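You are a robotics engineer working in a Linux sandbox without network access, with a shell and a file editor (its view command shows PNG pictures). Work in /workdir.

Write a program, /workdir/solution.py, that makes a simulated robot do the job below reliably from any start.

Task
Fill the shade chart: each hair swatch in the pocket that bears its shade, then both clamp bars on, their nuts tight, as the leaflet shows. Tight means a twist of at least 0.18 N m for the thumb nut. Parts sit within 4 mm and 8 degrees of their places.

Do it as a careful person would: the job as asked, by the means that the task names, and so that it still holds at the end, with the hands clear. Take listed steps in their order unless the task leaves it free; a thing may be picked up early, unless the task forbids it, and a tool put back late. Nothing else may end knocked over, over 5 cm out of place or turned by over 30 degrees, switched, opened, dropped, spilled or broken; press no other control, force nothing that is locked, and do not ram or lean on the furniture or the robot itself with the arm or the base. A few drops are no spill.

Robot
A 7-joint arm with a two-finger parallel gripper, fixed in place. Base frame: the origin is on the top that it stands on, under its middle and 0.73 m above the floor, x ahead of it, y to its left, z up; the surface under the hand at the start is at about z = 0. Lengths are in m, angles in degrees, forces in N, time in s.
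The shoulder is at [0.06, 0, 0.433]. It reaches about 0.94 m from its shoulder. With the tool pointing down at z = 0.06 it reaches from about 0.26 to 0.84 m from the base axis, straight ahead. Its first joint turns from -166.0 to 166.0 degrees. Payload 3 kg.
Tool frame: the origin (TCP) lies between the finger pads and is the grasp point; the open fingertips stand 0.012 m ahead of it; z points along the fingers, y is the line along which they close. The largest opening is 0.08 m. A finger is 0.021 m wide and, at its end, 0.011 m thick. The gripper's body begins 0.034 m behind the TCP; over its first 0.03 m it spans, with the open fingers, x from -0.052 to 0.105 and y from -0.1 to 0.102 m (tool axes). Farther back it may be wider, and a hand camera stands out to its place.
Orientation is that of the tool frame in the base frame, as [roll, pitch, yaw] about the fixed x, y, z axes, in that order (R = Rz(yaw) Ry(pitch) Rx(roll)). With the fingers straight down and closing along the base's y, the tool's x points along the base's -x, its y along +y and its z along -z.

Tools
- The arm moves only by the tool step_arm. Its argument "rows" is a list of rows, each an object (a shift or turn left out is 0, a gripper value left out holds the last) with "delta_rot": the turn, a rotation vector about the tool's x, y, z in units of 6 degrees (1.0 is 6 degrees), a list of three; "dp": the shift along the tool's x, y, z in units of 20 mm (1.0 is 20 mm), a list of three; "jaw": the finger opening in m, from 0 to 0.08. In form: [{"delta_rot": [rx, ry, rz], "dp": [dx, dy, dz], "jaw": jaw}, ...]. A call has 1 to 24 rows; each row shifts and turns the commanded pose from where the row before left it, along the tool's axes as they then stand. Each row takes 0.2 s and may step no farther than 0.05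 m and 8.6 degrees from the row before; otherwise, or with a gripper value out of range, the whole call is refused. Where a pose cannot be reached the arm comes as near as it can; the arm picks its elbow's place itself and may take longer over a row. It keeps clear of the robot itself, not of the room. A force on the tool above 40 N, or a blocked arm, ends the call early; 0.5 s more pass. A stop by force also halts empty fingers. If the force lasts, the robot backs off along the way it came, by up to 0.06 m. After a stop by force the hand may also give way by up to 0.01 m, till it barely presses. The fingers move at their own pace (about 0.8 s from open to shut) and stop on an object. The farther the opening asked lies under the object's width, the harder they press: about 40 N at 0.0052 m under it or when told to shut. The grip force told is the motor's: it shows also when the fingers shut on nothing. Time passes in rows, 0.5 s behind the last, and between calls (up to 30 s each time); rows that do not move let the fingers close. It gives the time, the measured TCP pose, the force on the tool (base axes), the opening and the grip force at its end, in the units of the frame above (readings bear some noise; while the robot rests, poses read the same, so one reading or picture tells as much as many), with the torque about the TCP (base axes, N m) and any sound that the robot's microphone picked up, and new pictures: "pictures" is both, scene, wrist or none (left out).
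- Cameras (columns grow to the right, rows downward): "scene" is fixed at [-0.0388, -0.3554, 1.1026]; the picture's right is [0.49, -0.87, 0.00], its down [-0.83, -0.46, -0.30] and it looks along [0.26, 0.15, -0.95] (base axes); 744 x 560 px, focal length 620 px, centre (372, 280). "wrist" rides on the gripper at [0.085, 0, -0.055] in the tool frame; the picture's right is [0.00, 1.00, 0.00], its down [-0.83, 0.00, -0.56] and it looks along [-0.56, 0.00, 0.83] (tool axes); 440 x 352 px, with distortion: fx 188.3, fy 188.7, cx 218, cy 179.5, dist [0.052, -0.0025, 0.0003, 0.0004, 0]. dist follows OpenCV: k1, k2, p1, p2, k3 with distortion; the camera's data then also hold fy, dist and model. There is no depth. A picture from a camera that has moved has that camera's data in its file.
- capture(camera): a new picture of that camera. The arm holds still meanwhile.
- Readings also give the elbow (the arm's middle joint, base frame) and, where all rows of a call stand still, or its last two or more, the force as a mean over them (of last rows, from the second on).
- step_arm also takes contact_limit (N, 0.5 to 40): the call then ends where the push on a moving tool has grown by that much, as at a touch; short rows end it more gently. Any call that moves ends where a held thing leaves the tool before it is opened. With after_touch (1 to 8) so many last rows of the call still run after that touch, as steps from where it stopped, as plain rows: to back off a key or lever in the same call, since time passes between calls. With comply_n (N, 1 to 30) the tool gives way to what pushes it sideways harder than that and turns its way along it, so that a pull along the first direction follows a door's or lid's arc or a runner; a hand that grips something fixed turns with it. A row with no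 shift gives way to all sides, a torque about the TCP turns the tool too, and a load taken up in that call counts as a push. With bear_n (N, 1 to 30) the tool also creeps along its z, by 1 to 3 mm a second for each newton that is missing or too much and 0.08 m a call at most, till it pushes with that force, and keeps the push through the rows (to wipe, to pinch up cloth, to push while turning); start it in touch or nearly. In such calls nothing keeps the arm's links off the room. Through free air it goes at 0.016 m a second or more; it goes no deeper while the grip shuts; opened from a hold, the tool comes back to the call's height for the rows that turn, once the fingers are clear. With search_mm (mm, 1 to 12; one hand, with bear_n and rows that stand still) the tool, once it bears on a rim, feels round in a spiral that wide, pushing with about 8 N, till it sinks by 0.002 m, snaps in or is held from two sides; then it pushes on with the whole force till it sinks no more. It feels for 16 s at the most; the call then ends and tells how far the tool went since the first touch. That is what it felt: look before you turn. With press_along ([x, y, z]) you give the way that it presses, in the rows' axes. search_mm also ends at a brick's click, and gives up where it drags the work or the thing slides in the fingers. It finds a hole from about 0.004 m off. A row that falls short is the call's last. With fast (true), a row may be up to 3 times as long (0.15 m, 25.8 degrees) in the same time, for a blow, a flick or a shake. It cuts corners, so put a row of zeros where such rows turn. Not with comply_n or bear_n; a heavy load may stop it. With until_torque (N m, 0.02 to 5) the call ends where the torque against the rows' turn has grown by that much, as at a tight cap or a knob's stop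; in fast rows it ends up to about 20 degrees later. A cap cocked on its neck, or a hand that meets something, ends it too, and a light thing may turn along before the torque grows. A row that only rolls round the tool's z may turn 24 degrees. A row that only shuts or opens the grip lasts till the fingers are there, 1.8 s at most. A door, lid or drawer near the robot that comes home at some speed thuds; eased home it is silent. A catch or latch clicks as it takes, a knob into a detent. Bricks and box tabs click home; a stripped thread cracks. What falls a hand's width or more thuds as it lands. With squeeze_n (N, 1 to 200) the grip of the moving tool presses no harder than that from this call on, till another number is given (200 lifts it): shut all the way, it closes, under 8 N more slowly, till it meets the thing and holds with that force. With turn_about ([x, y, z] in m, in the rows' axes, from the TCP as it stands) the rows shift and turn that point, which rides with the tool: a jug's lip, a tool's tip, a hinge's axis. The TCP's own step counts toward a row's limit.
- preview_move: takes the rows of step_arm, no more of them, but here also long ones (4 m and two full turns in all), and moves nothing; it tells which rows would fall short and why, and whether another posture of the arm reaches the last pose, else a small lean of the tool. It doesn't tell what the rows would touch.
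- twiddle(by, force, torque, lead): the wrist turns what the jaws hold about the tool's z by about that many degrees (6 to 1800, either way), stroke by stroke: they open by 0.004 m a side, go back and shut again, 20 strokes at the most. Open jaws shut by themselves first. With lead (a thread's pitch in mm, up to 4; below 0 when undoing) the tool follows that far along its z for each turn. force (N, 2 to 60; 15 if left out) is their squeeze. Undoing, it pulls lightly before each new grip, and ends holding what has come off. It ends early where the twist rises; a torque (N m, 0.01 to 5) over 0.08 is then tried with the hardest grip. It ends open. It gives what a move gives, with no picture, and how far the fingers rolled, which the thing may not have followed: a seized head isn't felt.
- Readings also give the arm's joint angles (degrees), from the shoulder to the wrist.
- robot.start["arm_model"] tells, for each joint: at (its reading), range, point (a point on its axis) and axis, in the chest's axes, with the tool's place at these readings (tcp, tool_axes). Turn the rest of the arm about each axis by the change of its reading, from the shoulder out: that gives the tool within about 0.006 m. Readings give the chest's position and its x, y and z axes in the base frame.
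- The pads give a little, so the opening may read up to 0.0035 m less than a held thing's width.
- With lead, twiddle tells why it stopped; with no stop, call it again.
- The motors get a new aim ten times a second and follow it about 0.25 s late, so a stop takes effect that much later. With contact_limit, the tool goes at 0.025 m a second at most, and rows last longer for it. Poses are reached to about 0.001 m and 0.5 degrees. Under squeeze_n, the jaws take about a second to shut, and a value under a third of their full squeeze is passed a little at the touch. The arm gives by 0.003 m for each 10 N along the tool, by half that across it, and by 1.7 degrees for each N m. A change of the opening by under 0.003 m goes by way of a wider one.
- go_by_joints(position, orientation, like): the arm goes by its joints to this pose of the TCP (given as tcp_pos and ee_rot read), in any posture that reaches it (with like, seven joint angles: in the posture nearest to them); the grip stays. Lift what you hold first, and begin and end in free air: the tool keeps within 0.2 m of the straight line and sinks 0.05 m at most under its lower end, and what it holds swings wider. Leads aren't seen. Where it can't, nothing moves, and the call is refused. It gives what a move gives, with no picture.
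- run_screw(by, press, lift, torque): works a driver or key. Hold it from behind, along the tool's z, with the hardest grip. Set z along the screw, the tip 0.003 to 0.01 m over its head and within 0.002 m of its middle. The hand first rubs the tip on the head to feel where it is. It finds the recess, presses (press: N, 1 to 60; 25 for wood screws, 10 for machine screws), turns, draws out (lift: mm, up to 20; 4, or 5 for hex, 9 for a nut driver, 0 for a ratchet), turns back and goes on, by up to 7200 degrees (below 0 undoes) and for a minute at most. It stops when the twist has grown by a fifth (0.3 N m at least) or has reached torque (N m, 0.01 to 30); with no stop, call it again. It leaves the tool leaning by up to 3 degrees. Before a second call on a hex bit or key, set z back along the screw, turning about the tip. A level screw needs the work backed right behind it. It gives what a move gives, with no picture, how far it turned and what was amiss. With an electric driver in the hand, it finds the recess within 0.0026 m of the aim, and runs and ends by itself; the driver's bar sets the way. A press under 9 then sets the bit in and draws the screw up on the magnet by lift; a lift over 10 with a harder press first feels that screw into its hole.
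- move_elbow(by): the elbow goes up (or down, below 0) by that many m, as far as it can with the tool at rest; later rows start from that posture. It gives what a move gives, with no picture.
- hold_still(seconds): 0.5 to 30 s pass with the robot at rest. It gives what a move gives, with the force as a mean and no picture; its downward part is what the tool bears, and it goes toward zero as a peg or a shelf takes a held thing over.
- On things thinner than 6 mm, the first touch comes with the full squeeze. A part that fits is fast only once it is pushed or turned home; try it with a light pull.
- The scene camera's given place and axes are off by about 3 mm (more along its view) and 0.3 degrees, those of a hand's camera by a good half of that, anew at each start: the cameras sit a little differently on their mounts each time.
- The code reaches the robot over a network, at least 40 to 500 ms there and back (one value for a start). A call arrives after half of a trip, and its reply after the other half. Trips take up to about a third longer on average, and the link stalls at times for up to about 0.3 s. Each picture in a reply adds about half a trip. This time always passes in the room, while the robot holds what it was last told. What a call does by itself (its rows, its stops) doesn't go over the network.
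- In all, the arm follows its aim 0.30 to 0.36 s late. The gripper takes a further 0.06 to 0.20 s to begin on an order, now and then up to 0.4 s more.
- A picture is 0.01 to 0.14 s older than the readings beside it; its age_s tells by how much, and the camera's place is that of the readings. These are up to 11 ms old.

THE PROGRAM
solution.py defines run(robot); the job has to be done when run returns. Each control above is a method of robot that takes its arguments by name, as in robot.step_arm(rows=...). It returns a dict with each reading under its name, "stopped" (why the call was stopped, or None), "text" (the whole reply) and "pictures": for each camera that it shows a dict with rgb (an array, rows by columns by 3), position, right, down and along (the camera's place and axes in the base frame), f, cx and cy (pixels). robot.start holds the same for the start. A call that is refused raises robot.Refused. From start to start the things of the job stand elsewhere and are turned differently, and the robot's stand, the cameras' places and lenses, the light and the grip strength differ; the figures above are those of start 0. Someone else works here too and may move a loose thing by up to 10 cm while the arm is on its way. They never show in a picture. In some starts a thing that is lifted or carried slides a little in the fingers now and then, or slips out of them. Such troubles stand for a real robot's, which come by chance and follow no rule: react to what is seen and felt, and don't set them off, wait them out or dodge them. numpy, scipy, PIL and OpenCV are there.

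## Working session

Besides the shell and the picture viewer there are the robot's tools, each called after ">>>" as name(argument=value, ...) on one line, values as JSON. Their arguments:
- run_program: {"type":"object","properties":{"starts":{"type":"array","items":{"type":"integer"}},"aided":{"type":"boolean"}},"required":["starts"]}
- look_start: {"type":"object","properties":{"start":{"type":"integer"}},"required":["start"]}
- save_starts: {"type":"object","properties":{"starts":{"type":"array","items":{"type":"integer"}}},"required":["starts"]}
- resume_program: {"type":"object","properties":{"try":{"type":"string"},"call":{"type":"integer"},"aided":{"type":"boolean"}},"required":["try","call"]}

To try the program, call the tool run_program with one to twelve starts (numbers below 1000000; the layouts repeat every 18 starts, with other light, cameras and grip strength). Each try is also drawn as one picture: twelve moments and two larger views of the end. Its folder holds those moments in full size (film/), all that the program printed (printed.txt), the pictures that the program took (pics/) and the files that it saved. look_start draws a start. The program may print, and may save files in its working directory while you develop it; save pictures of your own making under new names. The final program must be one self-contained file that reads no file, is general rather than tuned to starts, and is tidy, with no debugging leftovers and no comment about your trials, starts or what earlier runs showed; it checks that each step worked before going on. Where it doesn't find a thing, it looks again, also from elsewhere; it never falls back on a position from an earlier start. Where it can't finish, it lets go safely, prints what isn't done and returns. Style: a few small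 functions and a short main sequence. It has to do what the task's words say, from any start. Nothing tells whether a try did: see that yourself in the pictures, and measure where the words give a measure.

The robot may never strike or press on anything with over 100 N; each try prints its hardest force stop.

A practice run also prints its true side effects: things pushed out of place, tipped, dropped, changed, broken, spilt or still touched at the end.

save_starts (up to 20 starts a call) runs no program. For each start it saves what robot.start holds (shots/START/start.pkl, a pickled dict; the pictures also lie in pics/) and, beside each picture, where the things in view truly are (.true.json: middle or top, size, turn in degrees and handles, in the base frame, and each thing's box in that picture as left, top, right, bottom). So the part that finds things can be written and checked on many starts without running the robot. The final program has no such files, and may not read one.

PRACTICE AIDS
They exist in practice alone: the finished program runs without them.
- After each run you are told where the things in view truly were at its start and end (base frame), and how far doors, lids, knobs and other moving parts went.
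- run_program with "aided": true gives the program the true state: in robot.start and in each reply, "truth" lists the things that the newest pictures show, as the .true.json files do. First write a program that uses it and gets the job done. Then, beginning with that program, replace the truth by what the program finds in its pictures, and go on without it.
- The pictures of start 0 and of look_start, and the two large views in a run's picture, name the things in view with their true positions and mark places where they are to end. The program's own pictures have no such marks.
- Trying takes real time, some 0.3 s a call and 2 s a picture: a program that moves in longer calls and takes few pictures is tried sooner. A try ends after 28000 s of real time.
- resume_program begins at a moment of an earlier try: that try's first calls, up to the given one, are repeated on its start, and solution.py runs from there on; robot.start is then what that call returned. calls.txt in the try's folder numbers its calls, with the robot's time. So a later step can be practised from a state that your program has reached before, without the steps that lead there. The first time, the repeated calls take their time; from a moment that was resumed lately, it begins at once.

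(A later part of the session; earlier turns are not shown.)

```bash
cd /workdir/dev; cat src/a_model.py src/b_vision.py
```

```text
"""Fills the hair shade chart: twelve swatches, two clamp bars, two thumb nuts.

Poses are 4 x 4 matrices in the base frame, lengths are in m and angles in degrees. A part's own
frame stands on its underside: in the middle of a swatch's tag with the loop along -x, in the
middle of a bar with x along it, on the axis of a nut. The chart's frame stands on the table
between its two rows, with x away from the robot.
"""
import itertools
from contextlib import suppress
from dataclasses import dataclass, replace
from functools import partial

import cv2
import numpy as np
from scipy.ndimage import gaussian_filter, gaussian_filter1d, map_coordinates, maximum_filter
from scipy.optimize import least_squares
from scipy.spatial import Delaunay
from scipy.spatial.transform import Rotation

MM = 0.001


# ---------------------------------------------------------------- poses and boxes

def level(x=0., y=0., z=0., heading=0.):
    """The pose of something that lies level."""
    pose = np.eye(4)
    pose[:3, :3] = Rotation.from_euler('z', heading, degrees=True).as_matrix()
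    pose[:3, 3] = x, y, z
    return pose


def twist(shift=(0, 0, 0), turn=(0, 0, 0)):
    """The pose made by a shift and a rotation vector."""
    pose = level(*shift)
    pose[:3, :3] = Rotation.from_rotvec(turn, degrees=True).as_matrix()
    return pose


def hand_pose(x, y, z, heading, lean=0.):
    """Fingers down, the camera looking along the heading, the wrist leaning that way too."""
    return level(x, y, z, heading) @ twist(turn=(0, 180 + lean, 0))


def raised(pose, height):
    return level(z=height) @ pose


def heading_of(pose):
    """The heading of a level pose or of a hand pose."""
    return np.degrees(np.arctan2(-pose[0, 1], pose[1, 1]))


def turn_of(pose):
    return Rotation.from_matrix(pose[:3, :3]).as_rotvec(degrees=True)


def between(first, second):
    """The second pose in the frame of the first."""
    return np.linalg.inv(first) @ second


def apart(first, second):
    return np.linalg.norm(first[:2, 3] - second[:2, 3])


def wrapped(angle):
    return (angle + 180) % 360 - 180


def placed(pose, points):
    return np.asarray(points) @ pose[:3, :3].T + pose[:3, 3]


def lattice(xs, ys, zs):
    """All points with these coordinates in mm."""
    return np.stack(np.meshgrid(xs, ys, zs, indexing='ij'), -1).reshape(-1, 3) * MM


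def boxes(*spans):
    """Boxes from (x0, x1, y0, y1, z0, z1) in mm, each as the map of the unit cube onto it."""
    ends = np.reshape(spans, (-1, 3, 2)) * MM
    return np.array([level(*e.mean(1)) @ np.diag([*np.ptp(e, axis=1) / 2, 1]) for e in ends])


def corners(box):
    return placed(box, list(itertools.product((-1, 1), repeat=3)))


def clearance(first, second):
    """The least gap between two sets of boxes, by separating axes; below 0 they overlap."""
    first, second = first.reshape(-1, 4, 4), second.reshape(-1, 4, 4)
    radius = [np.linalg.norm(b[:, :3, :3], axis=(1, 2)) for b in (first, second)]
    offset = first[:, None, :3, 3] - second[None, :, :3, 3]
    i, j = np.nonzero(np.linalg.norm(offset, axis=2) < radius[0][:, None] + radius[1] + 0.05)
    if not len(i):
        return 0.05
    a, b = first[i, :3, :3].swapaxes(1, 2), second[j, :3, :3].swapaxes(1, 2)
    axes = np.concatenate([a, b, np.cross(a[:, :, None], b[:, None]).reshape(-1, 9, 3)], 1)
    axes /= np.linalg.norm(axes, axis=2, keepdims=True) + 1e-15
    reach = np.abs(axes @ np.concatenate([a, b], 1).swapaxes(1, 2)).sum(2)
    gaps = np.abs(axes @ offset[i, j, :, None])[..., 0] - reach
    return np.where(reach > 1e-4, gaps, -1).max(1).min()


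# ---------------------------------------------------------------- the things of the job

ROWS = (52.5, -52.5)
POCKETS = [(x + 0.4, y) for x in ROWS for y in (114, 76, 38, -38, -76, -114)]
PINS = (143.5, -143.5)
BOARD = (-128.6, 109.8, -164, 164, 0, 10)
CHART = boxes(BOARD, (-21, 1, -185, 185, 0, 5),
              *[(x - 10, x + 10, -127, 127, 10, 16) for x in ROWS],
              *[(x - 6.5, x + 6.5, y - 6.5, y + 6.5, 10, 29) for x in ROWS for y in (0, *PINS)],
              *[(x - 3, x + 3, y - 3, y + 3, 29, 43 if y else 53) for x in ROWS for y in (0, *PINS)])
LEAFLET = np.concatenate([twist(turn=(0, lean, 0)) @ boxes((-3, 3, -212, 212, 0, length))
                          for lean, length in ((20, 283), (30, 310), (90, 195))])
SHAPES = {'swatch': boxes((-7, 7, -9, 9, 0, 18), (-25, -7, -7, 7, 0, 13), (-63, -25, -13, 13, 0, 14)),
          'bar': boxes((-153, 153, -8, 8, 0, 12)),
          'nut': boxes((-13, 13, -13, 13, 0, 18))}

TABLE = boxes((-900, 900, -900, 900, -50, 0))
CLUTTER = boxes((-900, 900, -900, 900, -50, 22))
NOTHING = np.zeros((0, 4, 4))

SHOULDER = np.array([0.06, 0., 0.433])
MID_ROLL, ROLL_RANGE = 45, 153
STAND = boxes((-200, 145, -130, 220, 70, 100), (-100, 135, -95, 95, 100, 500),
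              (-200, -120, 90, 170, 100, 1100))
HAND = np.concatenate([boxes((-24, 24, -102, 102, -60, -35), (-34, 34, -102, 102, -160, -60),
                             (-55, 55, -55, 55, -300, -105), (30, 85, -7, 7, -105, -62)),
                       twist((0.085, 0, -0.055), (0, -34, 0)) @ boxes((-13, 13, -13, 13, -25, 1))])


def forearm(pose):
    """The box round the forearm, which bulges to the left, when the hand is at this pose and the elbow is up."""
    back = placed(pose, (0, 0, -0.207))
    x, y, z = back - SHOULDER
    slope = np.arccos(min((np.linalg.norm([x, y, z]) - 0.04) / 0.72, 1)) - np.arctan2(z, np.hypot(x, y))
    frame = level(*back, np.degrees(np.arctan2(y, x))) @ twist(turn=(0, np.degrees(slope), 0))
    side = np.cross(frame[:3, 0], pose[:3, 2])
    toward = np.cross(side, pose[:3, 2]) / (np.linalg.norm(side) + 1e-9)
    return level(*0.088 * toward) @ frame @ boxes((-260, 55, -75, 150, -60, 60))


def fingers(opening):
    inner = opening / MM / 2
    return boxes(*[(-10.5, 10.5, *sorted((side * inner, side * (inner + thick))), *reach)
                   for side in (-1, 1) for thick, reach in ((13, (-4, 12)), (25, (-34, -4)))])


@dataclass(eq=False)
class Part:
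    """Colour is taken against the table and shade against white. Face is the picture of the part's top,
    quarters are the quarter turns that would set it upright."""
    kind: str
    pose: np.ndarray
    score: float = 0.
    colour: np.ndarray = None
    shade: np.ndarray = None
    face: np.ndarray = None
    quarters: int = 0

    def boxes(self):
        return self.pose @ SHAPES[self.kind]


@dataclass(eq=False)
class Seat(Part):
    """The place on the chart for a part of this kind and shade."""
    name: str = ''
    setbacks: int = 0


def solids(parts):
    return np.concatenate([NOTHING, *(part.boxes() for part in parts)])


# ---------------------------------------------------------------- pictures

WHITE, PINK = np.float32([-0.15, -0.08]), np.float32([-0.8, -0.43])


def tool_pose(reply):
    pose = level(*reply['tcp_pos'])
    pose[:3, :3] = Rotation.from_euler('xyz', reply['ee_rot'], degrees=True).as_matrix()
    return pose


def camera_mount(reply):
    """The hand camera's stated pose in the tool frame."""
    lens = reply['pictures']['wrist']
    pose = level(*lens['position'])
    pose[:3, :3] = Rotation.from_matrix(np.column_stack([lens['right'], lens['down'], lens['along']])).as_matrix()
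    return between(tool_pose(reply), pose)


def ramp(values, low, high):
    return np.clip((values - low) / (high - low), 0, 1)


class View:
    """A picture of the hand camera. Colours are (log brightness, log green/red, log green/blue)."""

    def __init__(self, reply, mount):
        self.lens = lens = reply['pictures']['wrist']
        self.tool, self.mount = tool_pose(reply), mount
        self.eye = (self.tool @ mount)[:3, 3]
        self.rgb = lens['rgb'].astype(np.float32)
        log = np.log(cv2.GaussianBlur(self.rgb, (0, 0), 0.6) + 4)
        self.colour = np.dstack([log.mean(2), log[..., 1] - log[..., 0], log[..., 1] - log[..., 2]])
        self.free = 1 - self.cover(self.tool @ fingers(reply['finger_gap']), 3)
        self.free[-20:] = 0

    def pixels(self, points):
        """Columns and rows of points of the room; those behind the camera land far outside."""
        x, y, z = np.moveaxis(placed(np.linalg.inv(self.tool @ self.mount), points), -1, 0)
        z = np.maximum(z, 0.4 * np.hypot(x, y) + 1e-6)
        x, y = x / z, y / z
        k1, k2, p1, p2, k3 = self.lens['dist']
        r = x * x + y * y
        radial = 1 + r * (k1 + r * (k2 + r * k3))
        x, y = (x * radial + 2 * p1 * x * y + p2 * (r + 2 * x * x),
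                y * radial + 2 * p2 * x * y + p1 * (r + 2 * y * y))
        return np.stack([self.lens['cx'] + self.lens['f'] * x, self.lens['cy'] + self.lens['fy'] * y], -1)

    def sample(self, image, points):
        """The image's values at a table (rows, columns, 3) of points; 0 outside the picture."""
        return cv2.remap(image, self.pixels(points).astype(np.float32), None, cv2.INTER_LINEAR)

    def cover(self, solids, margin=0):
        """The mask of the pixels that these boxes cover, grown by a margin in pixels."""
        mask = np.zeros(self.rgb.shape[:2], np.uint8)
        cube = lattice(*[np.linspace(-1, 1, 11) / MM] * 3)
        for box in solids:
            pixels = self.pixels(placed(box, cube))
            pixels = pixels[np.linalg.norm(pixels - (self.lens['cx'], self.lens['cy']), axis=1) < 2.5 * self.lens['f']]
            if len(pixels):
                cv2.fillConvexPoly(mask, cv2.convexHull(pixels.round().astype(np.int32)), 1)
        return cv2.dilate(mask, np.ones((2 * margin + 1,) * 2, np.uint8)).astype(np.float32)

    def against(self, tint):
        """The colours relative to those of the surface of this tint around each pixel."""
        tinted = self.colour - np.float32([0, *tint])
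        tinted[(self.rgb.max(2) > 245) & (self.rgb.min(2) > 150), 1:] = WHITE
        weight = (np.linalg.norm(tinted[..., 1:], axis=2) < 0.05) * self.free

        def spread(image):
            return cv2.GaussianBlur(image, (0, 0), 9) + 0.02 * cv2.blur(image, (121, 121)) + 1e-4 * image.mean()
        tinted[..., 0] -= spread(weight * tinted[..., 0]) / (spread(weight) + 1e-12)
        return tinted


def ground(frame, xs, ys, z):
    """A table of points on a level plane; xs and ys are in m."""
    return placed(frame, np.dstack([*np.meshgrid(xs, ys, indexing='ij'), np.full((len(xs), len(ys)), z)]))


def mosaic(views, images, points):
    """The images laid onto the points, each trusted most right below its camera, and where any shows."""
    total, weights = 0, 1e-12
    for view, image in zip(views, images):
        ray = points - view.eye
        weight = (view.sample(view.free, points) > 0.99) * (ray[..., 2] ** 2 / (ray ** 2).sum(2)) ** 4
        total, weights = total + weight.T * view.sample(image, points).T, weights + weight
    return (total / weights.T).T.astype(np.float32), weights > 1e-4


def table_tint(views):
    """The commonest tint around the robot."""
    points = ground(level(), np.arange(0, 0.6, 0.005), np.arange(-0.5, 0.5, 0.005), 0)
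    image, seen = mosaic(views, [view.colour for view in views], points)
    tints = image[seen][:, 1:]
    tint = np.median(tints, 0)
    for width in (0.1, 0.05, 0.03):
        tint = np.median(tints[np.linalg.norm(tints - tint, axis=1) < width], 0)
    return tint


def tint_gap(colour, tint):
    return np.linalg.norm(colour[..., 1:] - np.float32(tint), axis=-1)


def colour_gap(first, second):
    """Brightness counts for less than tint, since shadows change it."""
    return np.linalg.norm((first - np.float32(second)) * (0.3, 1, 1))


def off_table(colour):
    return ramp(tint_gap(colour, 0), 0.05, 0.13)


def whiteness(colour):
    return ramp(colour[..., 0], 0.05, 0.35) * ramp(tint_gap(colour, WHITE), 0.2, 0.1) * off_table(colour)


def pinkness(colour):
    return ramp(tint_gap(colour, PINK), 0.6, 0.25)


def greyness(colour):
    return ramp(colour[..., 0], 0.35, 0) * ramp(tint_gap(colour, WHITE), 0.25, 0.12) * off_table(colour)


def match_level(views, images, template, size, z, headings, centre, reach, cell):
    """Yields (score, pose) of the best place for each heading of a template(x, y) on a plane."""
    xs, ys = (np.arange(-s, s + cell / 2, cell) for s in size)
    pattern = template(*np.meshgrid(xs / MM, ys / MM, indexing='ij')).astype(np.float32)
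    span = np.arange(-reach - max(size), reach + max(size), cell)
    image, _ = mosaic(views, images, ground(level(*centre), span, span, z))
    for heading in headings:
        turn = cv2.getRotationMatrix2D((-span[0] / cell,) * 2, -heading, 1)
        scores = cv2.matchTemplate(cv2.warpAffine(image, turn, image.shape), pattern, cv2.TM_CCORR)
        i, j = np.unravel_index(scores.argmax(), scores.shape)
        pose = level(*centre, 0, heading) @ level(span[i] + size[0], span[j] + size[1])
        yield scores[i, j] / pattern[pattern > 0].sum(), pose


# ---------------------------------------------------------------- fitting models to edges

def find_edges(view, image, points, tangents, brighter, span, least):
    """Looks across each model edge for the steepest rise of the image toward its brighter side.

    Gives the points whose edge was found, the pixels found and the edges' normals in the picture.
    """
    pixel = view.pixels(points)
    along, across = (view.pixels(points + 1e-4 * way) - pixel for way in (tangents, brighter))
    normal = along[:, ::-1] * (1, -1) / (np.linalg.norm(along, axis=1, keepdims=True) + 1e-12)
    scale = (normal * across).sum(1, keepdims=True) / 1e-4
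    normal *= np.sign(scale)
    steps = np.arange(-16, 16.1, 0.25)
    line = pixel[:, None] + steps[:, None] * normal[:, None]
    where = [line[..., 1], line[..., 0]]
    rise = gaussian_filter1d(map_coordinates(image, where, order=1, mode='nearest'), 2.5, order=1) * 4
    rise[np.abs(steps) > np.maximum(1.5, span * np.abs(scale))] = 0
    rise[map_coordinates(view.free, where, order=1) < 0.99] = 0
    best = rise.argmax(1).clip(1, len(steps) - 2)
    left, peak, right = (rise[np.arange(len(best)), best + k] for k in (-1, 0, 1))
    found = (peak > least) & (left > 0) & (right > 0)
    offset = steps[best] + 0.125 * (left - right) / np.minimum(left - 2 * peak + right, -1e-9)
    return found, (pixel + offset[:, None] * normal)[found], normal[found]


def chart_edges():
    """Points on the outlines of the board and of its colour patches, with the way to the white side."""
    x0, x1, y0, y1, _, z = BOARD
    edges = [(lattice([x0], np.linspace(y0 + 4, y1 - 4, 20), [z]), (1, 0, 0)),
             (lattice([x1], np.linspace(y0 + 4, y1 - 4, 20), [z]), (-1, 0, 0))]
    edges += [(lattice([-110, -100, -90, -80, 15, 25, 75, 85, 95, 105], [y], [z]), (0, -np.sign(y), 0))
              for y in (y0, y1)]
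    for x, y in POCKETS:
        edges.append((lattice([x + 23.6], y + np.linspace(-11, 11, 5), [z]), (1, 0, 0)))
        edges += [(lattice([x + 18, x + 21], [y + 15 * side], [z]), (0, side, 0)) for side in (-1, 1)]
    return (np.concatenate([points for points, _ in edges]),
< truncated lines 355-451 >
... score and pose."""
    moves = np.array(list(itertools.product((0, -1, 1, -2, 2), repeat=3))) * steps
    for scale in (1, 1, 0.5, 0.25, 0.1):
        places = places[score(places).argmax()] + scale * moves
    scores = score(places)
    x, y, heading = places[scores.argmax()]
    return scores.max(), level(x, y, 0, heading)


def spots(view, image, z, size):
    """The places on a level plane where the image has a bright spot of about this size."""
    span = np.arange(-1.5, 1.5, 0.006) * view.eye[2]
    points = ground(level(*view.eye[:2]), span, span, z)
    plan, blur = view.sample(image, points), size / 3 / (span[1] - span[0])
    plan = cv2.GaussianBlur(plan, (0, 0), blur) - cv2.GaussianBlur(plan, (0, 0), 3 * blur)
    return points[(plan == maximum_filter(plan, 9)) & (plan > 0.26)][:, :2]


def steepness(view, pose):
    """1 for a thing right below the camera, less for one that is seen at a slant."""
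    ray = view.eye - pose[:3, 3]
    return ray[2] / np.linalg.norm(ray)


def face_of(view, pose, margin=0):
    """The picture of a tag's top in steps of 0.25 mm, with a margin in mm."""
    xs, ys = (np.arange(-half - margin, half + margin + 0.1, 0.25) * MM for half in (5.5, 7.5))
    return view.sample(view.colour, ground(pose, xs, ys, 0.018))[..., 0].copy()


def likeness(view, face, pose, play):
    """How well a tag's print shows within this many mm of the pose, from -1 to 1."""
    return cv2.matchTemplate(face_of(view, pose, play), face, cv2.TM_CCOEFF_NORMED).max()


def ink(view, pose):
    """How much darker than its surroundings the print on a tag's top is."""
    face = face_of(view, pose, -1)
    return np.percentile(cv2.morphologyEx(face, cv2.MORPH_BLACKHAT, np.ones((19, 19))), 90)


def loop_colours(view, colour, pose, loop):
    """A loop's colour against the table, and against the white of its tag."""
    hair = view.sample(colour, placed(pose, loop[:, None] + lattice([-2, 0, 2], [-1, 0, 1], [0]))).reshape(-1, 3)
    white = np.percentile(view.sample(colour, placed(pose, TAG)[None])[..., 0], 80)
    middling = np.median(hair, 0)
    return middling, np.array([np.percentile(hair[:, 0], 25) - white, *middling[1:]])


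def find_swatches(view, colour, hair, white):
    """Swatches: a loop where the hair image is high, lying flat or edgewise at a tag where the white image is."""
    def score(hair, shape, places):
        loop, by_loop, tag, by_tag = (view.sample(image, spread_out(places, points)).mean(1) for image, points in
                                      zip((hair, hair, white, white), (*shape, TAG, BY_TAG)))
        return np.maximum(loop - 0.7 * by_loop, 0) * np.sqrt(np.maximum(tag - 0.4 * by_tag, 0))

    headings, steps, strength = np.arange(0, 360, 6), (0.0015, 0.0015, 2.5), tint_gap(colour, 0)
    ways = np.column_stack([np.cos(np.radians(headings)), np.sin(np.radians(headings))])
    tags, loops = spots(view, white, 0.016, 0.016)[:, None], spots(view, hair, 0.009, 0.03)[:, None]
    for spot in (*tags + 0 * ways, *loops + 0.042 * ways):
        places = np.column_stack([spot, headings])
        for loop, by_loop, quarters in ((LOOP, BY_LOOP, 2), (EDGEWISE, BY_EDGEWISE, 1)):
            scores = score(hair, (loop, by_loop), places)
            if scores.max() < 0.15:
                continue
            vivid = np.percentile(view.sample(strength, spread_out(places[[scores.argmax()]], loop)), 80)
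            without_glow = hair * (strength > 0.4 * vivid - 0.05)
            best, pose = climb(partial(score, without_glow, (loop, by_loop)), places, steps)
            printed = ink(view, pose) > 0.1
            shown = view.sample(view.free, placed(pose, [*BY_TAG, *BY_LOOP])[None]).mean() > 0.85
            if shown and (best > 0.45 if loop is LOOP else best > 0.6 and not printed):
                yield Part('swatch', pose, best * steepness(view, pose), *loop_colours(view, colour, pose, loop),
                           quarters=0 if printed else quarters)


def find_nuts(view, grey):
    """Nuts: round patches of the grey image, with a hole if they are upside down, or square ones if they are tipped."""
    def score(inside, outline, places):
        around = spread_out(places, outline)
        around[..., 2] *= ((around[..., :2] - places[:, None, :2]) * (view.eye[:2] - places[:, None, :2])).sum(2) < 0
        return view.sample(grey, spread_out(places, inside)).mean(1) - view.sample(grey, around).mean(1)

    for x, y in spots(view, grey, 0.012, 0.024):
        places = np.array([(x, y, heading) for heading in range(0, 180, 10)])
        standing, pose = climb(partial(score, NUT, BY_NUT), places[:1], (0.0015, 0.0015, 0))
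        tipped, tipped_pose = climb(partial(score, TIPPED, BY_TIPPED), places, (0.0015, 0.0015, 4))
        hole, rim = (view.sample(view.colour, placed(pose, ring(radius, 18))[None])[..., 0].mean()
                     for radius in (1.5, 6))
        if standing > 0.6 and view.sample(view.free, placed(pose, BY_NUT)[None]).min() > 0.99:
            pose, quarters = (tipped_pose, 1) if tipped > standing else (pose, 2 * (rim - hole > 0.25))
            yield Part('nut', pose, max(tipped, standing) * steepness(view, pose), quarters=quarters)


def find_bars(views, images, centre, reach):
    """The long pink strips within reach of a centre, the best first."""
    def template(x, y):
        return np.where((np.abs(x) < 153) & (np.abs(y) < 8), 1., np.where(np.abs(x) < 153, -0.3, -2.))
    matches = match_level(views, images, template, (0.162, 0.018), 0.01, np.arange(-90, 90, 1.5), centre, reach, 0.003)
    score, pose = max(matches, key=lambda match: match[0])
    if score < 0.5:
        return []
    bar = Part('bar', pose, score)
    rest = [image * (1 - view.cover(bar.boxes(), 3)) for view, image in zip(views, images)]
    return [bar] + find_bars(views, rest, centre, reach)


def distinct(parts):
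    """The first of each group of sightings that lie on one another; nuts give way, as a dark loop can pass for one."""
    kept = []
    for part in sorted(parts, key=lambda part: part.kind == 'nut'):
        rivals = (other for other in kept if (other.kind == 'bar') == (part.kind == 'bar'))
        if all(clearance(part.boxes(), other.boxes()) > -0.007 for other in rivals):
            kept.append(part)
    return kept


def slide(view, kind, pose, reach):
    """How far along its x a part lies from the pose, by the tag's or nut's far edge or the bar's hole; else None."""
    if kind == 'swatch':
        image, inside, outside = -view.colour[..., 1], *(lattice([x], np.linspace(-6, 6, 25), [18]) for x in (6.5, 8.1))
    elif kind == 'nut':
        image, inside, outside = -view.colour[..., 0], *(np.roll(ring(r, 18, 72), 6, 0)[:13] for r in (11.1, 12.5))
    else:
        image, inside, outside = -view.colour[..., 0], *(ring(radius, 12, 24) for radius in (2.4, 4.3))
    shifts = np.arange(-reach, reach, 0.0001)
    places = np.column_stack([pose[:2, 3] + shifts[:, None] * pose[:2, 0], np.full(len(shifts), heading_of(pose))])
    inside, outside = (spread_out(places, points + (0, 0, pose[2, 3])) for points in (inside, outside))
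    step = gaussian_filter1d((view.sample(image, inside) - view.sample(image, outside)).mean(1), 3)
    step *= view.sample(view.free, outside).mean(1) > 0.5
    return shifts[step.argmax()] if step.max() > 0.04 and 0 < step.argmax() < len(shifts) - 1 else None


def bar_sits(view, tint, pose):
    """Whether a bar shows at this pose, with both of its ends in their places."""
    pink = pinkness(view.against(tint))
    shares = [[view.sample(pink, placed(pose, lattice([end * x], [-5, 0, 5], [12]))[None]).mean() for x in (150, 156.5)]
              for end in (-1, 1)]
    note('ends', np.round(shares, 2).tolist())  #DBG
    return all(inside - outside > 0.4 for inside, outside in shares)


def refit_bar(view, tint, bar):
    """The bar as a close view shows it, by its sides and its middle hole; None if these don't show."""
    colour, along = view.against(tint), np.linspace(-80, 80, 21)
    pink = pinkness(colour) * view.free

    def sides(places):
        return (view.sample(pink, spread_out(places, lattice(along, [-6.5, 6.5], [12]))).mean(1)
                - view.sample(pink, spread_out(places, lattice(along, [-10, 10], [11]))).mean(1))
    score, pose = climb(sides, np.array([[*bar.pose[:2, 3], heading_of(bar.pose)]]), (0.002, 0.002, 1))
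    shift = slide(view, 'bar', pose, 0.025) if score > 0.35 else None
    return None if shift is None else Part('bar', pose @ level(shift), score)


# ---------------------------------------------------------------- finding a part that has fallen anyhow

def ball(radius):
    points = lattice(*[(-1, 0, 1)] * 3)
    points = points[points.any(1)]
    return radius * MM * points / np.linalg.norm(points, axis=1, keepdims=True)


MIDDLE = {'swatch': np.array([-0.04, 0, 0.009]), 'bar': np.array([0, 0, 0.006]), 'nut': np.array([0, 0, 0.009])}
CORE = {'swatch': np.concatenate([LOOP, lattice([-11, -15], [0], [9])]),
        'bar': lattice(np.linspace(-148, 148, 16), [-3, 3], [3, 9]),
        'nut': ball(8) + MIDDLE['nut']}
SHELL = {'swatch': np.concatenate([BY_LOOP, LOOP[::2] + (0, 0, 0.012), LOOP[1::2] - (0, 0, 0.012),
                                   lattice([0, 3], [0], [9])]),
         'bar': np.concatenate([lattice(np.linspace(-148, 148, 6), [-10, 10], [-4, 16]),
                                lattice([-160, 160], [-3, 3], [3, 9])]),
         'nut': ball(18) + MIDDLE['nut']}
BALLS = {'swatch': (np.concatenate([LOOP, lattice([0], [0], [9])]), np.r_[np.full(len(LOOP), 0.005), 0.009]),
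         'bar': (lattice(np.linspace(-148, 148, 38), [0], [6]), 0.006),
         'nut': (ring(5, 9, 6), 0.009)}


def resemblance(colour, part):
    """How much each pixel has the colour of this part, from 0 to 1; hair may look paler on the white board."""
    if part.kind != 'swatch':
        return pinkness(colour) if part.kind == 'bar' else greyness(colour + np.float32([0.5, 0, 0]))
    gap, hue = colour - part.colour, part.colour[1:] - WHITE
    gap[..., 1:] -= np.clip(gap[..., 1:] @ hue / (hue @ hue + 1e-9), -0.15, 0)[..., None] * hue
    if part.colour[0] < -0.5:
        gap[..., 0] = np.maximum(gap[..., 0] - 0.25, 0)
    gap = np.linalg.norm(gap * (0.25, 1, 1), axis=-1)
    return ramp(gap / (0.12 + 0.25 * tint_gap(part.colour, WHITE)), 1.2, 0.6).astype(np.float32)


def looks_like(other, part):
    return resemblance({'bar': np.r_[0, PINK], 'nut': np.r_[-0.8, WHITE]}.get(other.kind, other.colour), part) > 0


class Volume:
    """A grid over an area of the table that tells how well the views agree that a colour fills each cell."""

    def __init__(self, area, views, images, masks, supports):
        self.cell = max(np.ptp(area.points, axis=0).max() / 260, 0.002)
        self.corner = np.array([*area.min_bound, 0.001])
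        xs, ys, zs = (np.arange(low, high, self.cell) for low, high in zip(self.corner, (*area.max_bound, 0.07)))
        self.relief = np.zeros((len(xs), len(ys)), np.float32)
        for points in sorted(map(corners, supports), key=lambda points: points[:, 2].max()):
            outline = cv2.convexHull(self.cells(points)[1::-1].T.round().astype(np.int32))
            cv2.fillConvexPoly(self.relief, outline, points[:, 2].max())
        self.values = np.dstack([self.layer(ground(level(), xs, ys, z), views, images, masks) for z in zs])
        self.values *= zs > self.relief[..., None]
        self.values *= area.find_simplex(ground(level(), xs, ys, 0)[..., None, :2]) >= 0

    @staticmethod
    def layer(points, views, images, masks):
        """The nearer views count for more, and it takes more than one far view to be sure."""
        total, weights = 0, 3
        for view, image, mask in zip(views, images, masks):
            weight = view.sample(mask, points) / ((points - view.eye) ** 2).sum(2)
            total, weights = total + weight * view.sample(image, points), weights + weight
        return (total / weights) ** 2

    def cells(self, points):
        return np.moveaxis((points - self.corner) / self.cell, -1, 0)

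    def peaks(self):
        blurred = gaussian_filter(self.values, 0.007 / self.cell)
        peaks = np.argwhere(blurred == maximum_filter(blurred, 9))
        return self.corner + self.cell * peaks[np.argsort(-blurred[tuple(peaks.T)])[:4]]

    def score(self, kind, places):
        """How well a part fills the colour and rests on what is below, at places (middle, roll, pitch, heading)."""
        turns = Rotation.from_euler('xyz', places[:, 3:], degrees=True).as_matrix().swapaxes(1, 2)
        core, shell, balls = ((points - MIDDLE[kind]) @ turns + places[:, None, :3]
                              for points in (CORE[kind], SHELL[kind], BALLS[kind][0]))
        inside, outside = (map_coordinates(self.values, self.cells(points), order=1).mean(1)
                           for points in (core, shell))
        gap = (balls[..., 2] - BALLS[kind][1] - map_coordinates(self.relief, self.cells(balls)[:2], order=0)).min(1)
        return inside - 0.7 * outside - 15 * np.maximum(np.abs(gap + 0.001) - 0.003, 0) - (np.abs(places[:, 4]) > 45)

    def fit(self, kind, peak):
        """The best score and place for a part near a peak, by random steps that get ever finer."""
        chance, places = np.random.default_rng(0), np.array([[*peak, 0, 0, heading] for heading in range(0, 360, 10)])
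        spread = np.r_[np.full(3, 0.03 if kind == 'bar' else 0.008), 40, 12, 20]
        for scale in 0.8 ** np.arange(22):
            tries = places[chance.integers(len(places), size=1000)] + scale * spread * chance.normal(size=(1000, 6))
            places = np.concatenate([places, tries])
            places = places[np.argsort(-self.score(kind, places))[:30]]
        return self.score(kind, places)[0], places[0]


def find_stray(views, tint, like, alike, hidden, supports, area):
    """The best match over an area for a part like this one, at any height and slant.

    What shows on the boxes of things that look alike counts for less, and on the hidden boxes for nothing.
    """
    images = [resemblance(view.against(tint), like) * (1 - 0.2 * view.cover(alike, 1)) for view in views]
    volume = Volume(area, views, images, [view.free * (1 - view.cover(hidden, 1)) for view in views], supports)
    score, place = max((volume.fit(like.kind, peak) for peak in volume.peaks()), key=lambda fit: fit[0])
    middle = level(*place[:3], place[5]) @ twist(turn=(0, place[4] * (like.kind != 'nut'), 0))
    return Part(like.kind, middle @ level(*-MIDDLE[like.kind]), score, like.colour, like.shade)


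def swatch_sits(views, tint, seat):
    """Whether a swatch's print shows at its seat, and its loop rather than the bare board."""
    seen = np.median(mosaic(views, [view.against(tint) for view in views], placed(seat.pose, LOOP)[None])[0][0], 0)
    return (colour_gap(seen, seat.colour) < colour_gap(seen, (0.5, *WHITE))
            and max(likeness(view, seat.face, seat.pose, 2.5) for view in views) > 0.4)
```

```bash
cd /workdir/dev; sed -n 170,280p src/b_vision.py; cat src/c_motion.py
```

```text
             (lattice([x1], np.linspace(y0 + 4, y1 - 4, 20), [z]), (-1, 0, 0))]
    edges += [(lattice([-110, -100, -90, -80, 15, 25, 75, 85, 95, 105], [y], [z]), (0, -np.sign(y), 0))
              for y in (y0, y1)]
    for x, y in POCKETS:
        edges.append((lattice([x + 23.6], y + np.linspace(-11, 11, 5), [z]), (1, 0, 0)))
        edges += [(lattice([x + 18, x + 21], [y + 15 * side], [z]), (0, side, 0)) for side in (-1, 1)]
    return (np.concatenate([points for points, _ in edges]),
            np.concatenate([np.tile(way, (len(points), 1)) for points, way in edges]))


def fit_chart(views, chart, spans, stiffness):
    """Refines the chart's pose and the camera's seat on its mount; gives both and the share of edges that fit."""
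    points, white = chart_edges()
    mount = views[0].mount

    def poses(x):
        return chart @ level(x[0] * MM, x[1] * MM, 0, x[2]), mount @ twist(x[3:6] * MM, x[6:])

    def misfit(x):
        pose, seat = poses(x)
        errors = []
        for view, (found, pixel, normal) in zip(views, seen):
            view.mount = seat
            errors.append(((view.pixels(placed(pose, points[found])) - pixel) * normal).sum(1))
        return np.concatenate(errors + [stiffness * x[3:6] / 2, stiffness * x[6:] / 0.2])

    x = np.zeros(9)
    for span in spans:
        pose = poses(x)[0]
        way = white @ pose[:3, :3].T
        seen = [find_edges(view, view.rgb.min(2), placed(pose, points), np.cross(way, (0, 0, 1)), way, span, 6)
                for view in views]
        x = least_squares(misfit, x, loss='cauchy', f_scale=0.3).x
    errors = np.abs(misfit(x)[:-6])
    return *poses(x), (errors < 0.5).sum() / max(len(errors), 100)


def find_chart(views, tint):
    """The rough pose of the white board with its two dark rows, and how well it matches."""
    def template(x, y):
        board = (x > BOARD[0]) & (x < BOARD[1]) & (y > BOARD[2]) & (y < BOARD[3])
        dark = np.any([(np.abs(x - px - 8) < 16) & (np.abs(y - py) < 15) for px, py in POCKETS], axis=0)
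        return np.where(board, np.where(dark, -1., 1.), -2.)
    images = [whiteness(view.against(tint)) for view in views]
    return max(match_level(views, images, template, (0.148, 0.184), 0.01, range(-90, 91, 2), (0.3, 0), 0.3, 0.004),
               key=lambda match: match[0])


def pocket_shades(views, chart):
    """The shade of the loop that goes with the patch at each pocket; hair looks darker and duller than its print."""
    shades = []
    for x, y in POCKETS:
        patch = placed(chart, lattice([x + 18.6, x + 20.1], np.linspace(y - 9, y + 9, 5), [10]))[None]
        board = placed(chart, lattice([x + 42, x - 25], np.linspace(y - 9, y + 9, 5), [10]))[None]
        readings = [np.median(view.sample(view.colour, patch)[0], 0) - np.median(view.sample(view.colour, board)[0], 0)
                    for view in views if min(view.sample(view.free, p).min() for p in (patch, board)) > 0.99]
        shades.append(np.median(readings, 0))
    return np.array(shades) * (0.8, 1, 1) + (-0.5, -0.12, -0.07)


def find_leaflet(views, tint, chart):
    """The pose of the leaflet, from the line on which its front stands behind the chart."""
    def template(x, y):
        return np.where((x > 0) & (np.abs(y) < 210), 1., -1.)
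    images = [off_table(view.against(tint)) for view in views]
    headings, behind = heading_of(chart) + np.arange(-30, 31, 2), (chart @ level(0.2))[:2, 3]
    _, foot = max(match_level(views, images, template, (0.016, 0.232), 0, headings, behind, 0.1, 0.004),
                  key=lambda match: match[0])
    return foot


# ---------------------------------------------------------------- finding the loose parts

def mirrored(half, z):
    return np.array([(x, side * y, z) for x, y in half for side in (-1, 1)]) * MM


def ring(radius, z, count=12):
    angles = np.arange(count) * 2 * np.pi / count
    return np.column_stack([radius * np.cos(angles), radius * np.sin(angles), np.full(count, z)]) * MM


LOOP = mirrored([(-20, 4), (-26, 5.5), (-32, 7), (-38, 8.3), (-44, 9), (-50, 8.3), (-55, 6), (-58, 2)], 9)
BY_LOOP = mirrored([(-17, 11), (-25, 14), (-33, 16.5), (-42, 18), (-51, 17.5), (-59, 14.5), (-65, 9), (-68, 3),
                    (-44, 0)], 8)
EDGEWISE = mirrored([(x, 2.5) for x in range(-16, -60, -6)], 20)
BY_EDGEWISE = mirrored([*((x, 12) for x in range(-17, -66, -8)), (-69, 3)], 13)
TAG = lattice([-5.5, 0, 5.5], [-7.5, -4, 0, 4, 7.5], [18])
BY_TAG = np.concatenate([lattice([9], [-7, 0, 7], [18]), lattice([-4, 4], [-12, 12], [17])])
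NUT = np.concatenate([ring(5, 18), ring(10, 18), ring(11, 9)])
BY_NUT = ring(15.5, 16, 24)
TIPPED = lattice([-7, 0, 7], [-11, -5, 5, 11], [14])
BY_TIPPED = mirrored([(-12, 2), (-12, 6), (-5, 16), (5, 16), (12, 6), (12, 2)], 24)


def spread_out(places, points):
    """The points of a model at each of several places (x, y, heading)."""
    cos, sin = np.cos(np.radians(places[:, 2:])), np.sin(np.radians(places[:, 2:]))
    return np.dstack([places[:, :1] + cos * points[:, 0] - sin * points[:, 1],
                      places[:, 1:2] + sin * points[:, 0] + cos * points[:, 1], 0 * cos + points[:, 2]])


def climb(score, places, steps):
    """Moves the best of the places (x, y, heading) uphill on a score, in ever finer steps; gives its score and pose."""
    moves = np.array(list(itertools.product((0, -1, 1, -2, 2), repeat=3))) * steps
    for scale in (1, 1, 0.5, 0.25, 0.1):
        places = places[score(places).argmax()] + scale * moves
    scores = score(places)
    x, y, heading = places[scores.argmax()]
    return scores.max(), level(x, y, 0, heading)



# ---------------------------------------------------------------- moving

PLENTY = 0.006
TRAVEL = np.array([0.006, 1, 1, 0.004, 0.004])


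class Setback(Exception):
    """A step did not come off; the text says what was seen or felt."""


def polar(pose):
    """A hand pose as a station round the shoulder: (azimuth, radius, height, roll, lean)."""
    x, y = pose[:2, 3] - SHOULDER[:2]
    azimuth, heading = np.degrees(np.arctan2(y, x)), heading_of(pose)
    forward, _, up = level(heading=-heading)[:3, :3] @ pose[:3, 2]
    return np.array([azimuth, np.hypot(x, y), pose[2, 3], MID_ROLL + wrapped(heading - azimuth - MID_ROLL),
                     np.degrees(np.arctan2(-forward, -up))])


def from_polar(azimuth, radius, z, roll, lean):
    x, y = SHOULDER[:2] + radius * np.array([np.cos(np.radians(azimuth)), np.sin(np.radians(azimuth))])
    return hand_pose(x, y, z, azimuth + roll, lean)


def travel(start, goal):
    """About how far the hand's outer parts move between two stations."""
    return np.linalg.norm((goal - start) * TRAVEL)


def sweep(start, goal):
    """The poses of a move between two stations, easing in and out."""
    azimuth, radius, z, roll, lean = goal - start
    rows = max(np.linalg.norm([np.radians(azimuth) * max(start[1], goal[1]), radius, z]) / 0.04,
               np.hypot(azimuth + roll, lean) / 8)
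    pace = np.r_[0.5, np.ones(max(0, int(np.ceil(rows - 1.1)))), 0.5, 0.1]
    return [from_polar(*start + share * (goal - start)) for share in np.cumsum(pace) / pace.sum()]


def line(start, goal, stride):
    """The poses of a straight move."""
    step = between(start, goal)
    count = int(max(np.linalg.norm(step[:3, 3]) / stride, np.linalg.norm(turn_of(step)) / 8) + 0.999)
    return [start @ twist(step[:3, 3] * k / count, turn_of(step) * k / count) for k in range(1, count + 1)]


def advance(start, goal, free):
    """The last free station on the direct way from one station to another."""
    for station in np.linspace(start, goal, int(travel(start, goal) / 0.012) + 2)[1:]:
        if not free(station):
            return start
        start = station
    return goal


def straightened(way, free):
    """The way without the corners that it can do without."""
    if len(way) < 3:
        return way
    last = next(k for k in range(len(way) - 1, 0, -1) if k == 1 or advance(way[0], way[k], free) is way[k])
    return [way[0], *straightened(way[last:], free)]


def plain_ways(start, goal, free):
    """Yields the direct way between two stations and those by one corner, as far as they are free."""
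    middle = (start + goal) / 2
    stops = ([np.r_[middle[0], radius, z, middle[3:]]] for z in (middle[2], 0.16, 0.24) for radius in (0.4, 0.32))
    for stop in ([], *stops):
        way = [start, *stop, goal]
        if all(advance(first, second, free) is second for first, second in zip(way, way[1:])):
            yield way


def detours(start, goal, free):
    """Yields free ways between two stations: two trees grow from the ends toward random stations until they meet."""
    chance, trees = np.random.default_rng(0), ([[start]], [[goal]])
    low = np.min([start, goal, (180, 0.25, 0.06, 180, 0)], axis=0) - (20, 0, 0, 40, 0)
    high = np.max([start, goal, (-180, 0.45, 0.25, -180, 35)], axis=0) + (20, 0, 0, 40, 0)
    for turn in range(600):
        target = start + chance.random() * (goal - start)
        target = (target + chance.normal(size=5) * min(0.04 + 0.004 * turn, 0.15) / TRAVEL).clip(low, high)
        for tree in trees[::(-1) ** turn]:
            way = min(tree, key=lambda way: travel(way[-1], target))
            end = advance(way[-1], target, free)
            tree.append([*way, end])
            met, target = end is target, end
        if met:
            way, trees = straightened(trees[0][-1] + trees[1][-1][-2::-1], free), ([[start]], [[goal]])
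            yield way


def roomiest(options, slack):
    """The first option with plenty of slack, else the one with the most; None if there is no room at all."""
    best, most = None, 0
    for option in options:
        found = slack(option)
        if found > most:
            best, most = option, found
        if most >= PLENTY:
            break
    return best


class Arm:
    """Keeps track of the commanded pose, so that moves can be given as poses in the base frame."""

    def __init__(self, robot):
        self.robot = robot
        self.take(robot.start)

    def call(self, control, **arguments):
        try:
            return getattr(self.robot, control)(**arguments)
        except self.robot.Refused as refusal:
            raise Setback(f'the robot refused a move: {refusal}') from refusal

    def take(self, reply, aim=None):
        self.reply, self.pose, self.gap = reply, tool_pose(reply), reply['finger_gap']
        self.aim = self.pose if aim is None else aim

    def rows(self, poses):
        """The rows through the poses, in steps that the robot takes without rounding, and where they end."""
        aim, rows = self.aim, []
        for pose in poses:
            step = between(aim, pose)
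            shift, turn = step[:3, 3].round(4), turn_of(step).round(2)
            aim = aim @ twist(shift, turn)
            rows.append({'dp': (shift / 0.02).tolist(), 'delta_rot': (turn / 6).tolist()})
        return rows, aim

    def follow(self, poses, jaw=None, picture=False, **options):
        """Runs through the poses; tells whether the hand got to the last one."""
        for first in range(0, len(poses), 24):
            rows, aim = self.rows(poses[first:first + 24])
            if jaw is not None and first == 0:
                rows[0]['jaw'] = float(jaw)
            if picture and first + 24 >= len(poses):
                options['pictures'] = 'wrist'
            reply = self.call('step_arm', rows=rows, **options)
            error = between(aim, tool_pose(reply))
            arrived = not (reply['stopped'] or any('out of reach' in key for key in reply)
                           or np.linalg.norm(error[:3, 3]) > 0.012 or np.linalg.norm(turn_of(error)) > 4)
            self.take(reply, aim if arrived else None)
            if not arrived:
                return False
        return True

    def retrace(self, poses):
        """Goes back to the first of the poses from where between them the hand has stopped."""
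        last = np.argmin([travel(polar(pose), polar(self.pose)) for pose in poses])
        self.follow([*line(self.aim, poses[last], 0.02), *poses[:last][::-1]])
        self.raise_elbow()

    def preview(self, poses):
        """What the robot says of a run through the poses."""
        rows, _ = self.rows(poses[::-(len(poses) // 23 + 1)][::-1])
        return self.call('preview_move', rows=rows)['text']

    def pose_at(self, joints):
        """The hand pose at these joint angles."""
        model, pose = self.robot.start['arm_model'], level(*self.robot.start['chest position'])
        for angle, at, point, axis in zip(joints, model['at'], np.array(model['point']), np.array(model['axis'])):
            pose = pose @ twist(point, axis * (angle - at)) @ twist(-point)
        return pose @ np.vstack([np.column_stack([*model['tool_axes'], model['tcp']]), (0, 0, 0, 1)])

    def take_posture(self, joints):
        pose = self.pose_at(joints)
        angles = Rotation.from_matrix(pose[:3, :3]).as_euler('xyz', degrees=True).tolist()
        self.take(self.call('go_by_joints', position=pose[:3, 3].tolist(), orientation=angles, like=list(joints)))

    def raise_elbow(self):
        """Sets the elbow upright again if it has strayed to one side."""
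        x, y, _ = placed(self.pose, (0, 0, -0.207)) - SHOULDER
        u, v, _ = self.reply['elbow'] - SHOULDER
        if abs(x * v - y * u) > 0.05 * np.hypot(x, y):
            self.take(self.call('move_elbow', by=0.15), self.aim)

    def grip(self, opening, picture=False, **options):
        self.follow([self.aim] * 2, opening, picture, **options)

    def trim(self, goal):
        """Shifts the hand till it reads the goal's place; the small error of its turn stays."""
        for gain in (1, 0.5):
            error = goal[:3, 3] - self.pose[:3, 3]
            if np.linalg.norm(error) < 0.0004:
                break
            self.follow([level(*gain * error) @ self.aim] * 2)
        self.aim = level(*goal[:3, 3] - self.aim[:3, 3]) @ self.aim

    def lower(self, z, force, stride=0.002):
        """Goes straight down to a height, or till it meets this force."""
        self.follow(line(self.aim, raised(self.aim, z - self.aim[2, 3]), stride), contact_limit=force)

    def feel_in(self, width, force):
        """Feels round on a rim, in a spiral this wide in mm, till the held part sinks in."""
        down = (-self.aim[2, :3]).tolist()
        self.take(self.call('step_arm', rows=[{}] * 4, bear_n=force, search_mm=width, press_along=down))
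```

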